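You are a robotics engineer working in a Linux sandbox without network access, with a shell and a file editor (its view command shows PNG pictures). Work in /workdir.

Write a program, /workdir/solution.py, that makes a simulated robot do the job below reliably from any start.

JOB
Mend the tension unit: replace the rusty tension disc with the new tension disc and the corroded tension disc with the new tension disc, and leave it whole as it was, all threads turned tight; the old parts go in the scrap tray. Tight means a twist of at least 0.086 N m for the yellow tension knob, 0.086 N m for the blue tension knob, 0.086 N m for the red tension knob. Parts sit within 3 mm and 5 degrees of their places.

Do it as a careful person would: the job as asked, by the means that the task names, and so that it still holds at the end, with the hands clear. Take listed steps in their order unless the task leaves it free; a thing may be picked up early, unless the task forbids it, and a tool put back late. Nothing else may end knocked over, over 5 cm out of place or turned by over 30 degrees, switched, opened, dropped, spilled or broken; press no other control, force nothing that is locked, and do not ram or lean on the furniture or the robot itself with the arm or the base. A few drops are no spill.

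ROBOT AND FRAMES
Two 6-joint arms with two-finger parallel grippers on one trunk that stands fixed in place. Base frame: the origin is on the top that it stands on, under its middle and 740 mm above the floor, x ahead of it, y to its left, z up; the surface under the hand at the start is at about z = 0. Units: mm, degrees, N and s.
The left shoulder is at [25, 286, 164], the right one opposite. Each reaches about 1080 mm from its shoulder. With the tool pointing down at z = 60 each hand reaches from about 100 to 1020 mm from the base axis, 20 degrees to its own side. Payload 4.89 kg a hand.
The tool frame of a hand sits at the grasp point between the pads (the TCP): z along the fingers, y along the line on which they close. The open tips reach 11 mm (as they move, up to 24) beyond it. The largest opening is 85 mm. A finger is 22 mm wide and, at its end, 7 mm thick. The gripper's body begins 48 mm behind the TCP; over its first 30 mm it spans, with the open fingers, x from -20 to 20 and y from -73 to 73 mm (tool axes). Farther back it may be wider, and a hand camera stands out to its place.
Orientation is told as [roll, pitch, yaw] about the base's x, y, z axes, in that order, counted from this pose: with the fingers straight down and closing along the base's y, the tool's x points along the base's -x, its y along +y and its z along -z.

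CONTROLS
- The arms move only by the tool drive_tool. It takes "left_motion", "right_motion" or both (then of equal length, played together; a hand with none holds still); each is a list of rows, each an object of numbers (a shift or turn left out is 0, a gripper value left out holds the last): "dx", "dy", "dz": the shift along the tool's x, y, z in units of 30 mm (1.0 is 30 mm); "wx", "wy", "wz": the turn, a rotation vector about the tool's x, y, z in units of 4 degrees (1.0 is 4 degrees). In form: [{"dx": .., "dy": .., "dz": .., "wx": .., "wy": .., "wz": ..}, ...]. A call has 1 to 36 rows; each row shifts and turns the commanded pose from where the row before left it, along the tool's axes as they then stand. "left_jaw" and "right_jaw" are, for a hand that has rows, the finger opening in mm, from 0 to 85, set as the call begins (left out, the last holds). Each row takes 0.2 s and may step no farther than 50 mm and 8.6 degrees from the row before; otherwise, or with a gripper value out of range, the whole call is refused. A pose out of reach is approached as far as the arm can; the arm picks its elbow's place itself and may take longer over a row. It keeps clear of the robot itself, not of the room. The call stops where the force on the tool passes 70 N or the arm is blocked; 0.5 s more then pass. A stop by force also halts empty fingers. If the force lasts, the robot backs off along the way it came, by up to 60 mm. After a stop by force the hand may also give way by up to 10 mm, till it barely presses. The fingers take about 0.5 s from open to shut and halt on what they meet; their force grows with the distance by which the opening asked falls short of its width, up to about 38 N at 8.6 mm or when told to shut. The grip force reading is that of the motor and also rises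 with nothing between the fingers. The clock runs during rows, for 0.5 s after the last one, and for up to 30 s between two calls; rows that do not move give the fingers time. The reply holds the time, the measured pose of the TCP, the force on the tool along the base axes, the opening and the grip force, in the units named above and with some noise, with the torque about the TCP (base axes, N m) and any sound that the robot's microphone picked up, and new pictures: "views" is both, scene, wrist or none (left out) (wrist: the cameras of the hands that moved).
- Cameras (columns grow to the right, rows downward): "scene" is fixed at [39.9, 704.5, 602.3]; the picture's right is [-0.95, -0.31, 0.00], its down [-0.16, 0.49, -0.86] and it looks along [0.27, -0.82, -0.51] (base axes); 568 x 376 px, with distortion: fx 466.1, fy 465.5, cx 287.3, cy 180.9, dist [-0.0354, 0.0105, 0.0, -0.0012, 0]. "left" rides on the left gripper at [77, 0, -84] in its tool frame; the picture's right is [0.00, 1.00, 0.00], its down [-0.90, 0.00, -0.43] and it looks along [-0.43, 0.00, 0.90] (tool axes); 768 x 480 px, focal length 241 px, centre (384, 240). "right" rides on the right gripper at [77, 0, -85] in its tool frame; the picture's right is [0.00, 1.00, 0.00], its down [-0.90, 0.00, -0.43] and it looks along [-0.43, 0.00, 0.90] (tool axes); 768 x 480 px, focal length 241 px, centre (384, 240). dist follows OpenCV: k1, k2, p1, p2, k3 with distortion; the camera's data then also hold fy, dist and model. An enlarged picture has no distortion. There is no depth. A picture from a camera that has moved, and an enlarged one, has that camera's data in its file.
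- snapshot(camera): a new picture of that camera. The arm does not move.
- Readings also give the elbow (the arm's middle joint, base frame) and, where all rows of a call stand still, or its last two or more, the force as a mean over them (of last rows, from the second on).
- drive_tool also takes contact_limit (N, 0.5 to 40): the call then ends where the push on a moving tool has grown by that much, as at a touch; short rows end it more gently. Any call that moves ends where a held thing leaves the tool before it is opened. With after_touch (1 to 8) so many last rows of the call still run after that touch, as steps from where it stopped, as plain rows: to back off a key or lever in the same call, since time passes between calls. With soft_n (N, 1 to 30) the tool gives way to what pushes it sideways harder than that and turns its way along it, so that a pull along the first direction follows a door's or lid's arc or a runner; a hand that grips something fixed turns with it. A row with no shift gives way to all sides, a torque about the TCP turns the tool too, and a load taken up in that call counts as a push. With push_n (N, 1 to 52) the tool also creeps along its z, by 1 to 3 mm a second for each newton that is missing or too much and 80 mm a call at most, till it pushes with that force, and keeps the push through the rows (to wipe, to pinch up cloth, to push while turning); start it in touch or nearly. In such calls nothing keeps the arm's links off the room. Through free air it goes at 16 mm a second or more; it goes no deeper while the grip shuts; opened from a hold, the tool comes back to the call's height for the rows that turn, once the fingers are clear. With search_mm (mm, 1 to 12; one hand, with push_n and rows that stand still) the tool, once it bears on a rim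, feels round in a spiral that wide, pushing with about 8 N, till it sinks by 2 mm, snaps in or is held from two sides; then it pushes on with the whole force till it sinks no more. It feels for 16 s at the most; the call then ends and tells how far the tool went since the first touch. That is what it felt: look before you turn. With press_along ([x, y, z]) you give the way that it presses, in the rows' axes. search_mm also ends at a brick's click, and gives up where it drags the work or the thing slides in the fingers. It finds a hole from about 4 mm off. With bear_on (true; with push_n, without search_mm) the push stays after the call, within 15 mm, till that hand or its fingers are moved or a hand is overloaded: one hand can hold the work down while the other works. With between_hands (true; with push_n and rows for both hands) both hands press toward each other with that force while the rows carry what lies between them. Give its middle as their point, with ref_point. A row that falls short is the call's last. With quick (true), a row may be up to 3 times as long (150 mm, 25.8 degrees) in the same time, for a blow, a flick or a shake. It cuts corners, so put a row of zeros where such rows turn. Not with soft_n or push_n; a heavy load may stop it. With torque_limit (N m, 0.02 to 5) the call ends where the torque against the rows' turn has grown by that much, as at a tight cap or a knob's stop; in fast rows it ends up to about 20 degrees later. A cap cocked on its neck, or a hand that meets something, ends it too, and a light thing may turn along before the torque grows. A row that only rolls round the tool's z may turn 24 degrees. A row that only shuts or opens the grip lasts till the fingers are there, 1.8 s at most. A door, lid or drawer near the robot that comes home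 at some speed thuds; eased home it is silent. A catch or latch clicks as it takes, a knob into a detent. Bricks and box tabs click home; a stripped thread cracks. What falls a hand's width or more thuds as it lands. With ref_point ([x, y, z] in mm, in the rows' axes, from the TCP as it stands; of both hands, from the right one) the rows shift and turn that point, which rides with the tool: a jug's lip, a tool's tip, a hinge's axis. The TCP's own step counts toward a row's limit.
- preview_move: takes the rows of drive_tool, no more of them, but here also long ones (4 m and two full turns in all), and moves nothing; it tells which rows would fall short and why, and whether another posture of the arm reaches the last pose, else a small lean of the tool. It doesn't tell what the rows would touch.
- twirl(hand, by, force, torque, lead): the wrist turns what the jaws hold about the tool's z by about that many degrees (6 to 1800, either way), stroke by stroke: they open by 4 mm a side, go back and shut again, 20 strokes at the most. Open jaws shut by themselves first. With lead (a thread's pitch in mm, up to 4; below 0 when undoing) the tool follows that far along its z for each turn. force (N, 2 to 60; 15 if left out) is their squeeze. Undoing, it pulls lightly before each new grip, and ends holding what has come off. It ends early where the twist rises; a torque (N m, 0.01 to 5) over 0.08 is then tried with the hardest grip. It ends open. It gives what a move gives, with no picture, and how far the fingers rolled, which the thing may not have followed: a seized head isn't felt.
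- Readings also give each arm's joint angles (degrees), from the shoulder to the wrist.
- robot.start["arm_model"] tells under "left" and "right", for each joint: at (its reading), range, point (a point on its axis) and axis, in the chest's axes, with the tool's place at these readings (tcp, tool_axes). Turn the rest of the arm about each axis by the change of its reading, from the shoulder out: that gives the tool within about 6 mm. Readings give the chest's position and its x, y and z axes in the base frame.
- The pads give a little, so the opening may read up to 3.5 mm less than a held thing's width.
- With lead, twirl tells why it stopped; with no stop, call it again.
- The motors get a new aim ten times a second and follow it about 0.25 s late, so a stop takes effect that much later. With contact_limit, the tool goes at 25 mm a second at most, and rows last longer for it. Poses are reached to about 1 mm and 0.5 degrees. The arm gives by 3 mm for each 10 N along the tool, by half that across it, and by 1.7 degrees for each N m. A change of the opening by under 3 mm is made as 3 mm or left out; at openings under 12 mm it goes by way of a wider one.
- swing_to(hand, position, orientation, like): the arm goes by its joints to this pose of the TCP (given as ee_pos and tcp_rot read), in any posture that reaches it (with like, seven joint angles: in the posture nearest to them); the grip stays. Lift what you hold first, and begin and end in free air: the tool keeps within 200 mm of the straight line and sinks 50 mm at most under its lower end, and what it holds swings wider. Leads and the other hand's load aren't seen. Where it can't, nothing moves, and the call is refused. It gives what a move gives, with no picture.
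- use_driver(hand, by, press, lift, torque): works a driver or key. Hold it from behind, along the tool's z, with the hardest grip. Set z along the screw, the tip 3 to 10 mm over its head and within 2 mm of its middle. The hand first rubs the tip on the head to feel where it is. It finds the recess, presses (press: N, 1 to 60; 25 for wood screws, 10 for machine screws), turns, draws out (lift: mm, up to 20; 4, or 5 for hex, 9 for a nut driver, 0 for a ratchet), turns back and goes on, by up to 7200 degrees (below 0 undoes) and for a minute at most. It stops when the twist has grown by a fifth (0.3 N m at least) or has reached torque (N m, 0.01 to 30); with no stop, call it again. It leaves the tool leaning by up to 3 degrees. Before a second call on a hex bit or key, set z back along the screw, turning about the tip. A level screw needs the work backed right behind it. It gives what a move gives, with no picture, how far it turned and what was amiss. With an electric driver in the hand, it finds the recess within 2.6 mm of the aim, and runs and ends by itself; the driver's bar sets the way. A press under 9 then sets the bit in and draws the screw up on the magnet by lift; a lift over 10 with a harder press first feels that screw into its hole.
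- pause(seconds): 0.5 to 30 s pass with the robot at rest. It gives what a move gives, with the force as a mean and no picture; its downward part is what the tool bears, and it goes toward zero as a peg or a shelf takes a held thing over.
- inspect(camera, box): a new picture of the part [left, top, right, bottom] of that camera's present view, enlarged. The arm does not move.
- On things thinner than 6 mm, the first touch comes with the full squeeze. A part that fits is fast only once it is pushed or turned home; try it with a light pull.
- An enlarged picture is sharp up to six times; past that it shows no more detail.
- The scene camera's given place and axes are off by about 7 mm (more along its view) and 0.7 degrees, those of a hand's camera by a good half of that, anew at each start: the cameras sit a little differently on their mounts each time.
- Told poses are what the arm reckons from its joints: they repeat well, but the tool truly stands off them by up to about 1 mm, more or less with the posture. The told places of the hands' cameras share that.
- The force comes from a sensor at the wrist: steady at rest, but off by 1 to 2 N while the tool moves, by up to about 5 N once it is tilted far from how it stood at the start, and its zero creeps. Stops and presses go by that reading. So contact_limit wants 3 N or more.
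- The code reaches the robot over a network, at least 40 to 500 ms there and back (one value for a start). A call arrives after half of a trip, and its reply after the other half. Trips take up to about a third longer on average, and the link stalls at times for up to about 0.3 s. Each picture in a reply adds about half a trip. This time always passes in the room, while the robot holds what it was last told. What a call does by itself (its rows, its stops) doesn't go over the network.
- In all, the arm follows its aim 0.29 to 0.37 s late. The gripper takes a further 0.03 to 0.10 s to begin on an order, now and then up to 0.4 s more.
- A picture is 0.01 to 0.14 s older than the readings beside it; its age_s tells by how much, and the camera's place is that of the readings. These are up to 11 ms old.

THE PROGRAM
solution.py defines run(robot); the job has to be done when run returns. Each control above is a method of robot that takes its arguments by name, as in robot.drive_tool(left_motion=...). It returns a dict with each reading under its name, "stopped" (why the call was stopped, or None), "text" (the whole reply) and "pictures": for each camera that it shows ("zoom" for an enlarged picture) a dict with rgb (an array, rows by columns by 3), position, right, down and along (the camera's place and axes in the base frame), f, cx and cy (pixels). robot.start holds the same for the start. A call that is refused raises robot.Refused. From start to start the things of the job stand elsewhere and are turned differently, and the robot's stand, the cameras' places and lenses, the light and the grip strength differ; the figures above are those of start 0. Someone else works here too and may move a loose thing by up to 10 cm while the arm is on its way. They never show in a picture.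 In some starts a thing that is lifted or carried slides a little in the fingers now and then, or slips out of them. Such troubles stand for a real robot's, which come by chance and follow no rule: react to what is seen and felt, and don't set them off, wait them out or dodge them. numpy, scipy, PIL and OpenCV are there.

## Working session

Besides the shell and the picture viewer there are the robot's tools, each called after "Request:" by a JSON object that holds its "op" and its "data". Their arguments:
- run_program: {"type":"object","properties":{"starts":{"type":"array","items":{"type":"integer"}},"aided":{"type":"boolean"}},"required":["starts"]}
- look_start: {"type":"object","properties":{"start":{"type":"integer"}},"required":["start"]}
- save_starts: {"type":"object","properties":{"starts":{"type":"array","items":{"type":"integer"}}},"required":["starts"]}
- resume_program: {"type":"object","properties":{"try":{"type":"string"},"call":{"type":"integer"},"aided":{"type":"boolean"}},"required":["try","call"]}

Start 0 reads:
clock: 0.0
left_ee_pos: [538.6, 157.3, 290.7]
left_tcp_rot: [0.0, 0.0, 0.0]
left_ft_force: [0.0, -0.2, 0.0]
left_wrist_torque: [0.03, 0.0, 0.0]
left_finger_gap: 85.0
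left_gripper_force: 0.1
left_joint angles: [14.6, 5.5, 0.0, 92.4, 98.0, 90.0, 14.5]
left_elbow: [98.0, 403.1, 587.1]
right_ee_pos: [495.6, -262.5, 349.0]
right_tcp_rot: [0.1, -0.1, 0.0]
right_ft_force: [0.1, 0.1, 0.2]
right_wrist_torque: [-0.02, 0.01, 0.0]
right_finger_gap: 85.0
right_gripper_force: 0.1
right_joint angles: [3.1, -6.6, 0.0, 95.9, 89.4, 89.9, 3.1]
right_elbow: [11.1, -416.1, 586.0]
chest position: [0.1, 0.1, 164.1]
chest axes: [[1.0, 0.0, 0.0], [0.0, 1.0, 0.0], [0.0, 0.0, 1.0]]
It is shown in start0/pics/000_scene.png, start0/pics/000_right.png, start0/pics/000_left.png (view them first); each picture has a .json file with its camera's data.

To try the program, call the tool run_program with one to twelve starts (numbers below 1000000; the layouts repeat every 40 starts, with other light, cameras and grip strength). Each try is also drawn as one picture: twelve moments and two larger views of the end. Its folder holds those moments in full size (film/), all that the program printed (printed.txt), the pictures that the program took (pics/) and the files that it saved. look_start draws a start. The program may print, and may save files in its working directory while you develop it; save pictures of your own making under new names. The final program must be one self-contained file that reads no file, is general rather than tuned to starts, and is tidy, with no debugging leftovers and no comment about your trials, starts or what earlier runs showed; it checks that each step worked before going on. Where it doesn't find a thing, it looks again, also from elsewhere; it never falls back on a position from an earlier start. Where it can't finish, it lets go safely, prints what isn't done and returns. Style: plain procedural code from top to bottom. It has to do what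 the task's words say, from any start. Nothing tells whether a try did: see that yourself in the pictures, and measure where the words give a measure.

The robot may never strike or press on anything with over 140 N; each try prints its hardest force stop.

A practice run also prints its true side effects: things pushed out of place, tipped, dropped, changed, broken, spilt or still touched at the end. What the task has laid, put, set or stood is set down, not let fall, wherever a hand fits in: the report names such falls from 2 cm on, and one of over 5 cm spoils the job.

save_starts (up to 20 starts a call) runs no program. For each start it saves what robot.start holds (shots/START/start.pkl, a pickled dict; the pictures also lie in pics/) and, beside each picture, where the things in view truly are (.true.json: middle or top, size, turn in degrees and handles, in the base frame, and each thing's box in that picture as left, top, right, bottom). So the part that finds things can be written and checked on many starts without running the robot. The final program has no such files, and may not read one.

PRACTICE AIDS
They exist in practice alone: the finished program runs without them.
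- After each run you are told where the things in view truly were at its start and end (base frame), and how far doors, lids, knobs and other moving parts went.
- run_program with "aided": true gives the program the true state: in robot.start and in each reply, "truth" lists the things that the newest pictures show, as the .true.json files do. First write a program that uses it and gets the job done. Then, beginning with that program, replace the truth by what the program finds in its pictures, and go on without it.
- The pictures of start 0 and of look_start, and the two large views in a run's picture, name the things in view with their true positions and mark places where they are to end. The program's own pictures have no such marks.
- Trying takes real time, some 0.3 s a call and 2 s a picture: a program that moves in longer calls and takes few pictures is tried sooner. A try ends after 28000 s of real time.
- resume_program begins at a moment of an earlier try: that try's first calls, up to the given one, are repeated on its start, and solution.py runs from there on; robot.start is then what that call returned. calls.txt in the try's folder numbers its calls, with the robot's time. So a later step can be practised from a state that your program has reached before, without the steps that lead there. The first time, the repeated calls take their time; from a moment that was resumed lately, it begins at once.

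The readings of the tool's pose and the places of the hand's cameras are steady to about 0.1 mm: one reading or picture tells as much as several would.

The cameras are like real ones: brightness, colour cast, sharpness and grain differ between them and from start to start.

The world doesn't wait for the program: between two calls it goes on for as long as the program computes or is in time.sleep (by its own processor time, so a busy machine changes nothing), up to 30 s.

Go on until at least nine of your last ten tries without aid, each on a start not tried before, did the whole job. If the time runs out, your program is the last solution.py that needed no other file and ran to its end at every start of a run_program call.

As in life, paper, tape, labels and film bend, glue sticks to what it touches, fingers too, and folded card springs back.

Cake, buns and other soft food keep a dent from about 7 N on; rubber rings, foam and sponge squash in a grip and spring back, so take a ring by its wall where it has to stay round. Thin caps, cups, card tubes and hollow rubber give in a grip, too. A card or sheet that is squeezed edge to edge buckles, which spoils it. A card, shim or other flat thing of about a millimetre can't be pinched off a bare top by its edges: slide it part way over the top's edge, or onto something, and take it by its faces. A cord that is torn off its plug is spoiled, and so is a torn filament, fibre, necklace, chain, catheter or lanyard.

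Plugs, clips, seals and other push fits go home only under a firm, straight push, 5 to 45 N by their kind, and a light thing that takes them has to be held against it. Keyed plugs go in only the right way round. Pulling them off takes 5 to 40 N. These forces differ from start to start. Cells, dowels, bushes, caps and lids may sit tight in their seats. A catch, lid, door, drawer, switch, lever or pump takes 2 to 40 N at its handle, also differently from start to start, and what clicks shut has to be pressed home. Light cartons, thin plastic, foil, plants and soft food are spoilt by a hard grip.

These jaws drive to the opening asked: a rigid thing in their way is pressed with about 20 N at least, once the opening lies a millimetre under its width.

```bash
cd /workdir; ls -laR . | head -50; for f in start0/pics/*.json; do echo $f; cat $f; echo; done; nproc; free -g; python3 -V
```

```text
.:
total 16
drwxr-xr-x  4 agent agent 4096 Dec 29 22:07 .
drwxr-xr-x 22 root  root  4096 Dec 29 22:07 ..
drwxr-xr-x  2 agent agent 4096 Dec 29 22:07 pics
drwxr-xr-x  3 agent agent 4096 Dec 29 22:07 start0

./pics:
total 8
drwxr-xr-x 2 agent agent 4096 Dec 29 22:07 .
drwxr-xr-x 4 agent agent 4096 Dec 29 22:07 ..

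./start0:
total 12
drwxr-xr-x 3 agent agent 4096 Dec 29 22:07 .
drwxr-xr-x 4 agent agent 4096 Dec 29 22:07 ..
drwxr-xr-x 2 agent agent 4096 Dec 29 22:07 pics

./start0/pics:
total 1336
drwxr-xr-x 2 agent agent   4096 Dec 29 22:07 .
drwxr-xr-x 3 agent agent   4096 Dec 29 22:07 ..
-rw-r--r-- 1 agent agent    190 Jan  1  1970 000_left.json
-rw-r--r-- 1 agent agent 594791 Jan  1  1970 000_left.png
-rw-r--r-- 1 agent agent    191 Jan  1  1970 000_right.json
-rw-r--r-- 1 agent agent 425952 Jan  1  1970 000_right.png
-rw-r--r-- 1 agent agent    269 Jan  1  1970 000_scene.json
-rw-r--r-- 1 agent agent 320872 Jan  1  1970 000_scene.png
start0/pics/000_left.json
{"position": [461.5, 156.4, 375.1], "right": [0.0007, 1.0, 0.0003], "down": [0.9027, -0.0007, 0.4305], "along": [0.4305, -0.0, -0.9027], "f": 241.0, "cx": 384.0, "cy": 240.0, "age_s": 0.046}
start0/pics/000_right.json
{"position": [418.5, -262.1, 434.0], "right": [0.0004, 1.0, 0.0019], "down": [0.902, -0.0012, 0.4317], "along": [0.4317, 0.0015, -0.902], "f": 241.0, "cx": 384.0, "cy": 240.0, "age_s": 0.032}
start0/pics/000_scene.json
{"position": [39.9, 704.5, 602.3], "right": [-0.951, -0.3091, 0.0], "down": [-0.1589, 0.489, -0.8577], "along": [0.2651, -0.8157, -0.5142], "f": 466.1, "cx": 287.3, "cy": 180.9, "fy": 465.5, "dist": [-0.0354, 0.0105, 0.0, -0.0012, 0], "model": "radial", "age_s": 0.034}
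2
               total        used        free      shared  buff/cache   available
Mem:               3           0           3           0           0           3
Swap:              0           0           0
Python 3.13.15
```

View /workdir/start0/pics/000_scene.png

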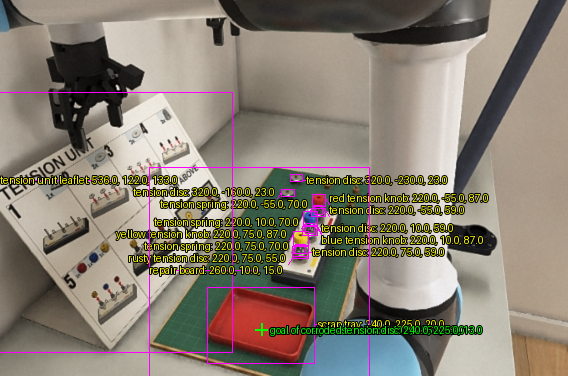

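View /workdir/start0/pics/000_right.png

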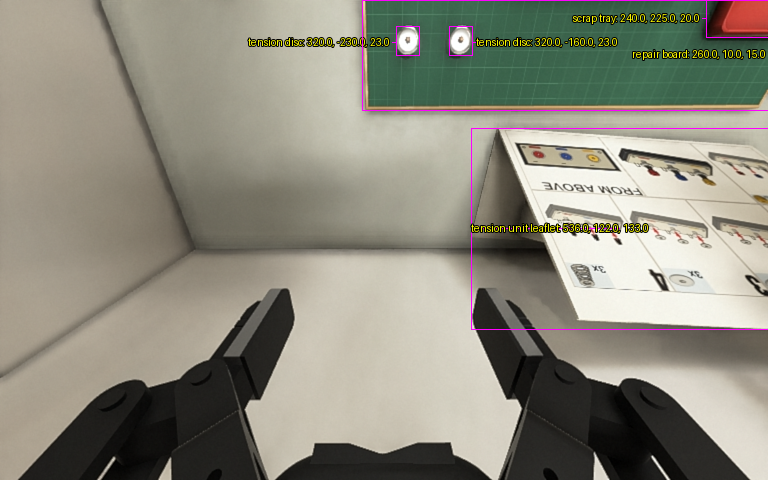

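View /workdir/start0/pics/000_left.png

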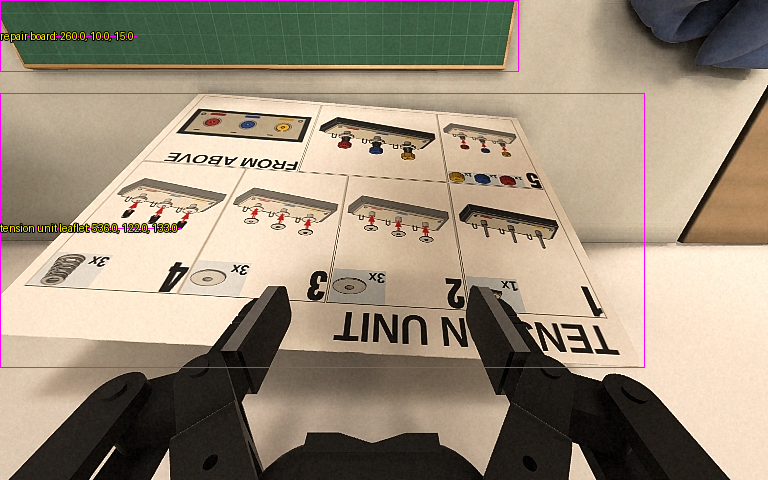

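Request:
{"op": "save_starts", "data": {"starts": [0,1,2,3,4,5,6,7,8,9,10,11,12,13,14,15,16,17,18,19]}}

```text
shots/0: start.pkl, pics/000_scene.true.json, pics/000_right.true.json, pics/000_left.true.json
shots/1: start.pkl, pics/000_scene.true.json, pics/000_right.true.json, pics/000_left.true.json
shots/2: start.pkl, pics/000_scene.true.json, pics/000_right.true.json, pics/000_left.true.json
shots/3: start.pkl, pics/000_scene.true.json, pics/000_right.true.json, pics/000_left.true.json
shots/4: start.pkl, pics/000_scene.true.json, pics/000_right.true.json, pics/000_left.true.json
shots/5: start.pkl, pics/000_scene.true.json, pics/000_right.true.json, pics/000_left.true.json
shots/6: start.pkl, pics/000_scene.true.json, pics/000_right.true.json, pics/000_left.true.json
shots/7: start.pkl, pics/000_scene.true.json, pics/000_right.true.json, pics/000_left.true.json
shots/8: start.pkl, pics/000_scene.true.json, pics/000_right.true.json, pics/000_left.true.json
shots/9: start.pkl, pics/000_scene.true.json, pics/000_right.true.json, pics/000_left.true.json
shots/10: start.pkl, pics/000_scene.true.json, pics/000_right.true.json, pics/000_left.true.json
shots/11: start.pkl, pics/000_scene.true.json, pics/000_right.true.json, pics/000_left.true.json
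shots/12: start.pkl, pics/000_scene.true.json, pics/000_right.true.json, pics/000_left.true.json
shots/13: start.pkl, pics/000_scene.true.json, pics/000_right.true.json, pics/000_left.true.json
shots/14: start.pkl, pics/000_scene.true.json, pics/000_right.true.json, pics/000_left.true.json
shots/15: start.pkl, pics/000_scene.true.json, pics/000_right.true.json, pics/000_left.true.json
shots/16: start.pkl, pics/000_scene.true.json, pics/000_right.true.json, pics/000_left.true.json
shots/17: start.pkl, pics/000_scene.true.json, pics/000_right.true.json, pics/000_left.true.json
shots/18: start.pkl, pics/000_scene.true.json, pics/000_right.true.json, pics/000_left.true.json
shots/19: start.pkl, pics/000_scene.true.json, pics/000_right.true.json, pics/000_left.true.json
```

Request:
{"op": "save_starts", "data": {"starts": [20,21,22,23,24,25,26,27,28,29,30,31,32,33,34,35,36,37,38,39]}}

```text
shots/20: start.pkl, pics/000_scene.true.json, pics/000_right.true.json, pics/000_left.true.json
shots/21: start.pkl, pics/000_scene.true.json, pics/000_right.true.json, pics/000_left.true.json
shots/22: start.pkl, pics/000_scene.true.json, pics/000_right.true.json, pics/000_left.true.json
shots/23: start.pkl, pics/000_scene.true.json, pics/000_right.true.json, pics/000_left.true.json
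shots/24: start.pkl, pics/000_scene.true.json, pics/000_right.true.json, pics/000_left.true.json
shots/25: start.pkl, pics/000_scene.true.json, pics/000_right.true.json, pics/000_left.true.json
shots/26: start.pkl, pics/000_scene.true.json, pics/000_right.true.json, pics/000_left.true.json
shots/27: start.pkl, pics/000_scene.true.json, pics/000_right.true.json, pics/000_left.true.json
shots/28: start.pkl, pics/000_scene.true.json, pics/000_right.true.json, pics/000_left.true.json
shots/29: start.pkl, pics/000_scene.true.json, pics/000_right.true.json, pics/000_left.true.json
shots/30: start.pkl, pics/000_scene.true.json, pics/000_right.true.json, pics/000_left.true.json
shots/31: start.pkl, pics/000_scene.true.json, pics/000_right.true.json, pics/000_left.true.json
shots/32: start.pkl, pics/000_scene.true.json, pics/000_right.true.json, pics/000_left.true.json
shots/33: start.pkl, pics/000_scene.true.json, pics/000_right.true.json, pics/000_left.true.json
shots/34: start.pkl, pics/000_scene.true.json, pics/000_right.true.json, pics/000_left.true.json
shots/35: start.pkl, pics/000_scene.true.json, pics/000_right.true.json, pics/000_left.true.json
shots/36: start.pkl, pics/000_scene.true.json, pics/000_right.true.json, pics/000_left.true.json
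shots/37: start.pkl, pics/000_scene.true.json, pics/000_right.true.json, pics/000_left.true.json
shots/38: start.pkl, pics/000_scene.true.json, pics/000_right.true.json, pics/000_left.true.json
shots/39: start.pkl, pics/000_scene.true.json, pics/000_right.true.json, pics/000_left.true.json
```

```bash
cd /workdir; ls shots/0 shots/0/pics; cat shots/0/pics/000_scene.true.json; echo; python3 -c "
import pickle
d=pickle.load(open('shots/0/start.pkl','rb'))
for k,v in d.items():
    if k=='pictures':
        for c,p in v.items(): print(c,{a:(b if a!='rgb' else b.shape) for a,b in p.items()})
    else: print(k,repr(v))
"
```

```text
shots/0:
pics
start.pkl

shots/0/pics:
000_left.json
000_left.png
000_left.true.json
000_right.json
000_right.png
000_right.true.json
000_scene.json
000_scene.png
000_scene.true.json
{"time_s": 0.0, "things": [{"name": "tension disc", "centre": [320.0, -160.0, 23.0], "size": [30.0, 30.0, 4.0], "yaw": -90.0, "tilt": 0, "foot_top_z": [21.0, 25.0], "box": [281, 189, 294, 196]}, {"name": "tension disc", "centre": [220.0, 75.0, 59.0], "size": [30.0, 30.0, 4.0], "yaw": -90.0, "tilt": 0, "foot_top_z": [57.0, 61.0], "box": [292, 246, 308, 256]}, {"name": "tension spring", "centre": [220.0, 75.0, 70.0], "size": [18.0, 18.0, 18.0], "yaw": -90.0, "tilt": 0, "foot_top_z": [61.0, 79.0], "box": [295, 244, 305, 253]}, {"name": "tension disc", "centre": [220.0, 10.0, 59.0], "size": [30.0, 30.0, 4.0], "yaw": -90.0, "tilt": 0, "foot_top_z": [57.0, 61.0], "box": [302, 226, 317, 235]}, {"name": "tension spring", "centre": [220.0, 10.0, 70.0], "size": [18.0, 18.0, 18.0], "yaw": -90.0, "tilt": 0, "foot_top_z": [61.0, 79.0], "box": [305, 223, 314, 233]}, {"name": "tension disc", "centre": [320.0, -230.0, 23.0], "size": [30.0, 30.0, 4.0], "yaw": -90.0, "tilt": 0, "foot_top_z":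 [21.0, 25.0], "box": [290, 174, 302, 181]}, {"name": "tension disc", "centre": [220.0, -55.0, 59.0], "size": [30.0, 30.0, 4.0], "yaw": -90.0, "tilt": 0, "foot_top_z": [57.0, 61.0], "box": [311, 208, 325, 216]}, {"name": "tension spring", "centre": [220.0, -55.0, 70.0], "size": [18.0, 18.0, 18.0], "yaw": -90.0, "tilt": 0, "foot_top_z": [61.0, 79.0], "box": [314, 205, 322, 214]}, {"name": "yellow tension knob", "centre": [220.0, 75.0, 87.0], "size": [25.0, 25.0, 16.0], "yaw": -90.0, "tilt": 0, "foot_top_z": [79.0, 95.0], "box": [293, 231, 308, 245]}, {"name": "blue tension knob", "centre": [220.0, 10.0, 87.0], "size": [25.0, 25.0, 16.0], "yaw": -90.0, "tilt": 0, "foot_top_z": [79.0, 95.0], "box": [303, 211, 317, 225]}, {"name": "red tension knob", "centre": [220.0, -55.0, 87.0], "size": [25.0, 25.0, 16.0], "yaw": -90.0, "tilt": 0, "foot_top_z": [79.0, 95.0], "box": [312, 194, 325, 206]}, {"name": "rusty tension disc", "centre": [220.0, 75.0, 55.0], "size": [30.0, 30.0, 4.0], "yaw": -90.0, "tilt": 0, "foot_top_z": [53.0, 57.0], "box": [292, 253, 308, 258]}, {"name": "tray", "top": [240.0, 225.0, 13.0], "size": [144.0, 104.0], "yaw": 0.0}, {"name": "tension unit leaflet", "centre": [536.0, 122.0, 133.0], "size": [420.0, 193.0, 265.0], "yaw": -94.0, "tilt": 0, "foot_top_z": [0.0, 265.0], "box": [-11, 92, 232, 352]}, {"name": "scrap tray", "centre": [240.0, 225.0, 20.0], "size": [150.0, 110.0, 22.0], "yaw": 0.0, "tilt": 0, "foot_top_z": [9.0, 31.0], "box": [207, 287, 314, 363]}, {"name": "repair board", "centre": [260.0, 10.0, 15.0], "size": [600.0, 280.0, 30.0], "yaw": -90.0, "tilt": 0, "foot_top_z": [0.0, 30.0], "box": [149, 167, 369, 379]}]}
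stopped None
text 'clock: 0.0\nleft_ee_pos: [538.6, 157.3, 290.7]\nleft_tcp_rot: [0.0, 0.0, 0.0]\nleft_ft_force: [0.0, -0.2, 0.0]\nleft_wrist_torque: [0.03, 0.0, 0.0]\nleft_finger_gap: 85.0\nleft_gripper_force: 0.1\nleft_joint angles: [14.6, 5.5, 0.0, 92.4, 98.0, 90.0, 14.5]\nleft_elbow: [98.0, 403.1, 587.1]\nright_ee_pos: [495.6, -262.5, 349.0]\nright_tcp_rot: [0.1, -0.1, 0.0]\nright_ft_force: [0.1, 0.1, 0.2]\nright_wrist_torque: [-0.02, 0.01, 0.0]\nright_finger_gap: 85.0\nright_gripper_force: 0.1\nright_joint angles: [3.1, -6.6, 0.0, 95.9, 89.4, 89.9, 3.1]\nright_elbow: [11.1, -416.1, 586.0]\nchest position: [0.1, 0.1, 164.1]\nchest axes: [[1.0, 0.0, 0.0], [0.0, 1.0, 0.0], [0.0, 0.0, 1.0]]'
clock 0.0
left_ee_pos [538.6, 157.3, 290.7]
left_tcp_rot [0.0, 0.0, 0.0]
left_ft_force [0.0, -0.2, 0.0]
left_wrist_torque [0.03, 0.0, 0.0]
left_finger_gap 85.0
left_gripper_force 0.1
left_joint angles [14.6, 5.5, 0.0, 92.4, 98.0, 90.0, 14.5]
left_elbow [98.0, 403.1, 587.1]
right_ee_pos [495.6, -262.5, 349.0]
right_tcp_rot [0.1, -0.1, 0.0]
right_ft_force [0.1, 0.1, 0.2]
right_wrist_torque [-0.02, 0.01, 0.0]
right_finger_gap 85.0
right_gripper_force 0.1
right_joint angles [3.1, -6.6, 0.0, 95.9, 89.4, 89.9, 3.1]
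right_elbow [11.1, -416.1, 586.0]
chest position [0.1, 0.1, 164.1]
chest axes [[1.0, 0.0, 0.0], [0.0, 1.0, 0.0], [0.0, 0.0, 1.0]]
scene {'position': array([ 39.9, 704.5, 602.3]), 'right': array([-0.951 , -0.3091,  0.    ]), 'down': array([-0.1589,  0.489 , -0.8577]), 'along': array([ 0.2651, -0.8157, -0.5142]), 'f': 466.1, 'cx': 287.3, 'cy': 180.9, 'fy': 465.5, 'dist': array([-0.0354,  0.0105,  0.    , -0.0012,  0.    ]), 'model': 'radial', 'age_s': 0.034, 'rgb': (376, 568, 3)}
right {'position': array([ 418.5, -262.1,  434. ]), 'right': array([4.0e-04, 1.0e+00, 1.9e-03]), 'down': array([ 0.902 , -0.0012,  0.4317]), 'along': array([ 0.4317,  0.0015, -0.902 ]), 'f': 241.0, 'cx': 384.0, 'cy': 240.0, 'age_s': 0.032, 'rgb': (480, 768, 3)}
left {'position': array([461.5, 156.4, 375.1]), 'right': array([7.e-04, 1.e+00, 3.e-04]), 'down': array([ 9.027e-01, -7.000e-04,  4.305e-01]), 'along': array([ 0.4305, -0.    , -0.9027]), 'f': 241.0, 'cx': 384.0, 'cy': 240.0, 'age_s': 0.046, 'rgb': (480, 768, 3)}
arm_model {'left': {'at': [14.56, 5.53, 0.01, 92.42, 97.98, 89.98, 14.54], 'range': [[-170.0, 170.0], [-95.0, 112.0], [0.0, 0.0], [2.0, 164.0], [-66.0, 273.0], [-170.0, 170.0], [-175.0, 175.0]], 'point': [[60.0, 420.0, 0.0], [25.3, 286.4, 0.0], [25.3, 286.4, 0.0], [97.9, 402.9, 423.1], [473.7, 305.3, 368.8], [441.7, 182.4, 368.8], [538.5, 157.2, 268.9]], 'axis': [[0.0, 0.0, -1.0], [0.2514, 0.9679, 0.0], [0.0, 0.0, 0.0], [0.2514, 0.9679, 0.0], [-0.2514, -0.9679, 0.0], [0.9679, -0.2514, 0.0004], [-0.0003, 0.0004, 1.0]], 'slides': [False, False, False, False, False, False, False], 'tcp': [538.6, 157.2, 126.8], 'tool_axes': [[-1.0, 0.0003, -0.0003], [0.0003, 1.0, -0.0004], [0.0003, -0.0004, -1.0]]}, 'right': {'at': [3.07, -6.63, 0.0, 95.94, 89.42, 89.93, 3.08], 'range': [[-170.0, 170.0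], [-95.0, 112.0], [0.0, 0.0], [2.0, 164.0], [-66.0, 273.0], [-170.0, 170.0], [-175.0, 175.0]], 'point': [[60.0, -420.0, 0.0], [52.6, -282.2, 0.0], [52.6, -282.2, 0.0], [10.7, -415.6, 422.2], [402.1, -394.6, 426.9], [395.3, -267.8, 426.9], [495.3, -262.3, 327.1]], 'axis': [[0.0, 0.0, 1.0], [-0.0536, 0.9986, 0.0], [0.0, 0.0, 0.0], [-0.0536, 0.9986, 0.0], [0.0536, -0.9986, 0.0], [-0.9986, -0.0536, -0.0018], [0.0018, 0.0013, -1.0]], 'slides': [False, False, False, False, False, False, False], 'tcp': [495.5, -262.2, 185.0], 'tool_axes': [[-1.0, 0.0002, -0.0018], [0.0002, 1.0, 0.0013], [0.0018, 0.0013, -1.0]]}}
```

```bash
cd /workdir; cat > show_truth.py <<'E'
import json,sys,pickle
for s in range(40):
    th={}
    for c in ['scene','left','right']:
        for t in json.load(open(f'shots/{s}/pics/000_{c}.true.json'))['things']:
            th[(t['name'],tuple(t.get('centre',t.get('top'))))]=t
    d=pickle.load(open(f'shots/{s}/start.pkl','rb'))
    print('==',s,d['left_ee_pos'],d['right_ee_pos'],d['chest position'],d['pictures']['scene']['position'])
    for k in sorted(th):
        t=th[k]
        print('   ',k[0],k[1],t['size'],t['yaw'])
E
python3 show_truth.py | head -150
```

```text
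== 0 [538.6, 157.3, 290.7] [495.6, -262.5, 349.0] [0.1, 0.1, 164.1] [ 39.9 704.5 602.3]
    blue tension knob (220.0, 10.0, 87.0) [25.0, 25.0, 16.0] -90.0
    red tension knob (220.0, -55.0, 87.0) [25.0, 25.0, 16.0] -90.0
    repair board (260.0, 10.0, 15.0) [600.0, 280.0, 30.0] -90.0
    rusty tension disc (220.0, 75.0, 55.0) [30.0, 30.0, 4.0] -90.0
    scrap tray (240.0, 225.0, 20.0) [150.0, 110.0, 22.0] 0.0
    tension disc (220.0, -55.0, 59.0) [30.0, 30.0, 4.0] -90.0
    tension disc (220.0, 10.0, 59.0) [30.0, 30.0, 4.0] -90.0
    tension disc (220.0, 75.0, 59.0) [30.0, 30.0, 4.0] -90.0
    tension disc (320.0, -230.0, 23.0) [30.0, 30.0, 4.0] -90.0
    tension disc (320.0, -160.0, 23.0) [30.0, 30.0, 4.0] -90.0
    tension spring (220.0, -55.0, 70.0) [18.0, 18.0, 18.0] -90.0
    tension spring (220.0, 10.0, 70.0) [18.0, 18.0, 18.0] -90.0
    tension spring (220.0, 75.0, 70.0) [18.0, 18.0, 18.0] -90.0
    tension unit leaflet (536.0, 122.0, 133.0) [420.0, 193.0, 265.0] -94.0
    tray (240.0, 225.0, 13.0) [144.0, 104.0] 0.0
    yellow tension knob (220.0, 75.0, 87.0) [25.0, 25.0, 16.0] -90.0
== 1 [544.8, 134.3, 364.5] [510.6, -382.2, 303.2] [-0.0, -0.0, 164.0] [ 83.9 693.  379.6]
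    blue tension knob (320.0, -40.0, 87.0) [25.0, 25.0, 16.0] -90.0
    corroded tension disc (320.0, -105.0, 55.0) [30.0, 30.0, 4.0] -90.0
    red tension knob (320.0, -105.0, 87.0) [25.0, 25.0, 16.0] -90.0
    rusty tension disc (320.0, 25.0, 55.0) [30.0, 30.0, 4.0] -90.0
    tension disc (320.0, -105.0, 59.0) [30.0, 30.0, 4.0] -90.0
    tension disc (320.0, -40.0, 55.0) [30.0, 30.0, 4.0] -90.0
    tension disc (320.0, -40.0, 59.0) [30.0, 30.0, 4.0] -90.0
    tension disc (320.0, 25.0, 59.0) [30.0, 30.0, 4.0] -90.0
    tension disc (420.0, -280.0, 23.0) [30.0, 30.0, 4.0] -90.0
    tension disc (420.0, -210.0, 23.0) [30.0, 30.0, 4.0] -90.0
    tension spring (320.0, -105.0, 70.0) [18.0, 18.0, 18.0] -90.0
    tension spring (320.0, -40.0, 70.0) [18.0, 18.0, 18.0] -90.0
    tension spring (320.0, 25.0, 70.0) [18.0, 18.0, 18.0] -90.0
    tension unit leaflet (631.0, 27.0, 133.0) [420.0, 193.0, 265.0] -91.0
    tray (340.0, 175.0, 13.0) [144.0, 104.0] 0.0
    yellow tension knob (320.0, 25.0, 87.0) [25.0, 25.0, 16.0] -90.0
== 2 [506.2, 241.8, 366.9] [542.8, -144.5, 305.9] [0.1, -0.0, 164.0] [-44.7 660.  620.9]
    blue tension knob (320.0, 60.0, 87.0) [25.0, 25.0, 16.0] -90.0
    corroded tension disc (320.0, -5.0, 55.0) [30.0, 30.0, 4.0] -90.0
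    red tension knob (320.0, -5.0, 87.0) [25.0, 25.0, 16.0] -90.0
    rusty tension disc (320.0, 125.0, 55.0) [30.0, 30.0, 4.0] -90.0
    tension disc (320.0, -5.0, 59.0) [30.0, 30.0, 4.0] -90.0
    tension disc (320.0, 60.0, 55.0) [30.0, 30.0, 4.0] -90.0
    tension disc (320.0, 60.0, 59.0) [30.0, 30.0, 4.0] -90.0
    tension disc (320.0, 125.0, 59.0) [30.0, 30.0, 4.0] -90.0
    tension disc (420.0, -180.0, 23.0) [30.0, 30.0, 4.0] -90.0
    tension disc (420.0, -110.0, 23.0) [30.0, 30.0, 4.0] -90.0
    tension spring (320.0, -5.0, 70.0) [18.0, 18.0, 18.0] -90.0
    tension spring (320.0, 60.0, 70.0) [18.0, 18.0, 18.0] -90.0
    tension spring (320.0, 125.0, 70.0) [18.0, 18.0, 18.0] -90.0
    tension unit leaflet (627.0, -17.0, 133.0) [420.0, 193.0, 265.0] -87.0
    tray (340.0, 275.0, 13.0) [144.0, 104.0] 0.0
    yellow tension knob (320.0, 125.0, 87.0) [25.0, 25.0, 16.0] -90.0
== 3 [583.7, 257.1, 304.9] [542.7, -142.2, 332.0] [-0.1, -0.1, 163.9] [116.8 803.7 333.6]
    blue tension knob (320.0, 60.0, 87.0) [25.0, 25.0, 16.0] -90.0
    corroded tension disc (320.0, -5.0, 55.0) [30.0, 30.0, 4.0] -90.0
    red tension knob (320.0, -5.0, 87.0) [25.0, 25.0, 16.0] -90.0
    rusty tension disc (320.0, 125.0, 55.0) [30.0, 30.0, 4.0] -90.0
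    tension disc (320.0, -5.0, 59.0) [30.0, 30.0, 4.0] -90.0
    tension disc (320.0, 60.0, 55.0) [30.0, 30.0, 4.0] -90.0
    tension disc (320.0, 60.0, 59.0) [30.0, 30.0, 4.0] -90.0
    tension disc (320.0, 125.0, 59.0) [30.0, 30.0, 4.0] -90.0
    tension disc (420.0, -180.0, 23.0) [30.0, 30.0, 4.0] -90.0
    tension disc (420.0, -110.0, 23.0) [30.0, 30.0, 4.0] -90.0
    tension spring (320.0, -5.0, 70.0) [18.0, 18.0, 18.0] -90.0
    tension spring (320.0, 60.0, 70.0) [18.0, 18.0, 18.0] -90.0
    tension spring (320.0, 125.0, 70.0) [18.0, 18.0, 18.0] -90.0
    tension unit leaflet (632.0, 130.0, 133.0) [420.0, 193.0, 265.0] -89.0
    tray (340.0, 275.0, 13.0) [144.0, 104.0] 0.0
    yellow tension knob (320.0, 125.0, 87.0) [25.0, 25.0, 16.0] -90.0
== 4 [549.9, 111.1, 273.3] [471.4, -304.3, 342.0] [0.1, -0.0, 164.0] [  92.8 -493.2  825.8]
    blue tension knob (270.0, -40.0, 87.0) [25.0, 25.0, 16.0] -90.0
    corroded tension disc (270.0, -105.0, 55.0) [30.0, 30.0, 4.0] -90.0
    red tension knob (270.0, -105.0, 87.0) [25.0, 25.0, 16.0] -90.0
    rusty tension disc (270.0, 25.0, 55.0) [30.0, 30.0, 4.0] -90.0
    tension disc (270.0, -105.0, 59.0) [30.0, 30.0, 4.0] -90.0
    tension disc (270.0, -40.0, 55.0) [30.0, 30.0, 4.0] -90.0
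    tension disc (270.0, -40.0, 59.0) [30.0, 30.0, 4.0] -90.0
    tension disc (270.0, 25.0, 59.0) [30.0, 30.0, 4.0] -90.0
    tension disc (370.0, -280.0, 23.0) [30.0, 30.0, 4.0] -90.0
    tension disc (370.0, -210.0, 23.0) [30.0, 30.0, 4.0] -90.0
    tension spring (270.0, -105.0, 70.0) [18.0, 18.0, 18.0] -90.0
    tension spring (270.0, -40.0, 70.0) [18.0, 18.0, 18.0] -90.0
    tension spring (270.0, 25.0, 70.0) [18.0, 18.0, 18.0] -90.0
    tension unit leaflet (584.0, 41.0, 133.0) [420.0, 193.0, 265.0] -89.0
    tray (290.0, 175.0, 13.0) [144.0, 104.0] 0.0
    yellow tension knob (270.0, 25.0, 87.0) [25.0, 25.0, 16.0] -90.0
== 5 [542.7, 142.3, 357.8] [479.1, -291.7, 363.3] [0.1, 0.0, 163.9] [ 36.8 -35.5 967.4]
    blue tension knob (270.0, -40.0, 87.0) [25.0, 25.0, 16.0] -90.0
    corroded tension disc (270.0, -105.0, 55.0) [30.0, 30.0, 4.0] -90.0
    red tension knob (270.0, -105.0, 87.0) [25.0, 25.0, 16.0] -90.0
    rusty tension disc (270.0, 25.0, 55.0) [30.0, 30.0, 4.0] -90.0
    tension disc (270.0, -105.0, 59.0) [30.0, 30.0, 4.0] -90.0
    tension disc (270.0, -40.0, 55.0) [30.0, 30.0, 4.0] -90.0
    tension disc (270.0, -40.0, 59.0) [30.0, 30.0, 4.0] -90.0
    tension disc (270.0, 25.0, 59.0) [30.0, 30.0, 4.0] -90.0
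    tension disc (370.0, -280.0, 23.0) [30.0, 30.0, 4.0] -90.0
    tension disc (370.0, -210.0, 23.0) [30.0, 30.0, 4.0] -90.0
    tension spring (270.0, -105.0, 70.0) [18.0, 18.0, 18.0] -90.0
    tension spring (270.0, -40.0, 70.0) [18.0, 18.0, 18.0] -90.0
    tension spring (270.0, 25.0, 70.0) [18.0, 18.0, 18.0] -90.0
    tension unit leaflet (584.0, -61.0, 133.0) [420.0, 193.0, 265.0] -86.0
    tray (290.0, 175.0, 13.0) [144.0, 104.0] 0.0
    yellow tension knob (270.0, 25.0, 87.0) [25.0, 25.0, 16.0] -90.0
== 6 [538.8, 156.8, 307.7] [473.3, -300.6, 305.3] [-0.0, 0.0, 164.0] [  52.7 -516.4  815. ]
    blue tension knob (220.0, 10.0, 87.0) [25.0, 25.0, 16.0] -90.0
    red tension knob (220.0, -55.0, 87.0) [25.0, 25.0, 16.0] -90.0
    rusty tension disc (220.0, 75.0, 55.0) [30.0, 30.0, 4.0] -90.0
    scrap tray (240.0, 225.0, 20.0) [150.0, 110.0, 22.0] 0.0
    tension disc (220.0, -55.0, 59.0) [30.0, 30.0, 4.0] -90.0
    tension disc (220.0, 10.0, 55.0) [30.0, 30.0, 4.0] -90.0
    tension disc (220.0, 10.0, 59.0) [30.0, 30.0, 4.0] -90.0
    tension disc (220.0, 75.0, 59.0) [30.0, 30.0, 4.0] -90.0
    tension disc (320.0, -230.0, 23.0) [30.0, 30.0, 4.0] -90.0
    tension disc (320.0, -160.0, 23.0) [30.0, 30.0, 4.0] -90.0
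    tension spring (220.0, -55.0, 70.0) [18.0, 18.0, 18.0] -90.0
    tension spring (220.0, 10.0, 70.0) [18.0, 18.0, 18.0] -90.0
    tension spring (220.0, 75.0, 70.0) [18.0, 18.0, 18.0] -90.0
    tension unit leaflet (541.0, 21.0, 133.0) [420.0, 193.0, 265.0] -90.0
    tray (240.0, 225.0, 13.0) [144.0, 104.0] 0.0
    yellow tension knob (220.0, 75.0, 87.0) [25.0, 25.0, 16.0] -90.0
== 7 [520.3, 209.9, 362.4] [497.1, -259.9, 288.4] [-0.0, 0.0, 164.2] [ 99.8 671.5 623.7]
    blue tension knob (270.0, 10.0, 87.0) [25.0, 25.0, 16.0] -90.0
    red tension knob (270.0, -55.0, 87.0) [25.0, 25.0, 16.0] -90.0
    repair board (310.0, 10.0, 15.0) [600.0, 280.0, 30.0] -90.0
    rusty tension disc (270.0, 75.0, 55.0) [30.0, 30.0, 4.0] -90.0
    scrap tray (290.0, 225.0, 20.0) [150.0, 110.0, 22.0] 0.0
    tension disc (270.0, -55.0, 59.0) [30.0, 30.0, 4.0] -90.0
    tension disc (270.0, 10.0, 59.0) [30.0, 30.0, 4.0] -90.0
    tension disc (270.0, 75.0, 59.0) [30.0, 30.0, 4.0] -90.0
    tension disc (370.0, -230.0, 23.0) [30.0, 30.0, 4.0] -90.0
    tension disc (370.0, -160.0, 23.0) [30.0, 30.0, 4.0] -90.0
    tension spring (270.0, -55.0, 70.0) [18.0, 18.0, 18.0] -90.0
    tension spring (270.0, 10.0, 70.0) [18.0, 18.0, 18.0] -90.0
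    tension spring (270.0, 75.0, 70.0) [18.0, 18.0, 18.0] -90.0
    tension unit leaflet (585.0, 36.0, 133.0) [420.0, 193.0, 265.0] -91.0
    tray (290.0, 225.0, 13.0) [144.0, 104.0] 0.0
    yellow tension knob (270.0, 75.0, 87.0) [25.0, 25.0, 16.0] -90.0
== 8 [526.7, 191.8, 299.6] [518.9, -211.7, 354.5] [0.2, 0.0, 163.9] [  2.5 750.5 492.9]
    blue tension knob (220.0, 10.0, 87.0) [25.0, 25.0, 16.0] -90.0
    red tension knob (220.0, -55.0, 87.0) [25.0, 25.0, 16.0] -90.0
    rusty tension disc (220.0, 75.0, 55.0) [30.0, 30.0, 4.0] -90.0
    scrap tray (240.0, 225.0, 20.0) [150.0, 110.0, 22.0] 0.0
    tension disc (220.0, -55.0, 59.0) [30.0, 30.0, 4.0] -90.0
    tension disc (220.0, 10.0, 55.0) [30.0, 30.0, 4.0] -90.0
    tension disc (220.0, 10.0, 59.0) [30.0, 30.0, 4.0] -90.0
    tension disc (220.0, 75.0, 59.0) [30.0, 30.0, 4.0] -90.0
    tension disc (320.0, -230.0, 23.0) [30.0, 30.0, 4.0] -90.0
    tension disc (320.0, -160.0, 23.0) [30.0, 30.0, 4.0] -90.0
    tension spring (220.0, -55.0, 70.0) [18.0, 18.0, 18.0] -90.0
    tension spring (220.0, 10.0, 70.0) [18.0, 18.0, 18.0] -90.0
    tension spring (220.0, 75.0, 70.0) [18.0, 18.0, 18.0] -90.0Traceback (most recent call last):
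  File "/workdir/show_truth.py", line 11, in <module>
    print('   ',k[0],k[1],t['size'],t['yaw'])
    ~~~~~^^^^^^^^^^^^^^^^^^^^^^^^^^^^^^^^^^^^
BrokenPipeError: [Errno 32] Broken pipe
```

```bash
cd /workdir; cat > mont.py <<'E'
import sys,cv2,numpy as np
def mont(files,out,cols,w=None):
    ims=[cv2.imread(f) if isinstance(f,str) else f for f in files]
    if w: ims=[cv2.resize(i,(w,int(i.shape[0]*w/i.shape[1])),interpolation=cv2.INTER_AREA if w<i.shape[1] else cv2.INTER_CUBIC) for i in ims]
    H=max(i.shape[0] for i in ims);W=max(i.shape[1] for i in ims)
    rows=(len(ims)+cols-1)//cols
    o=np.zeros((rows*H,cols*W,3),np.uint8)
    for k,i in enumerate(ims):
        o[k//cols*H:k//cols*H+i.shape[0],k%cols*W:k%cols*W+i.shape[1]]=i
    cv2.imwrite(out,o)
if __name__=='__main__':
    mont(sys.argv[4:],sys.argv[1],int(sys.argv[2]),int(sys.argv[3]) or None)
E
mkdir -p v; python3 mont.py v/a.png 3 0 shots/{0,1,2,3,4,5,6,7,8}/pics/000_scene.png
```

```text
(no output)
```

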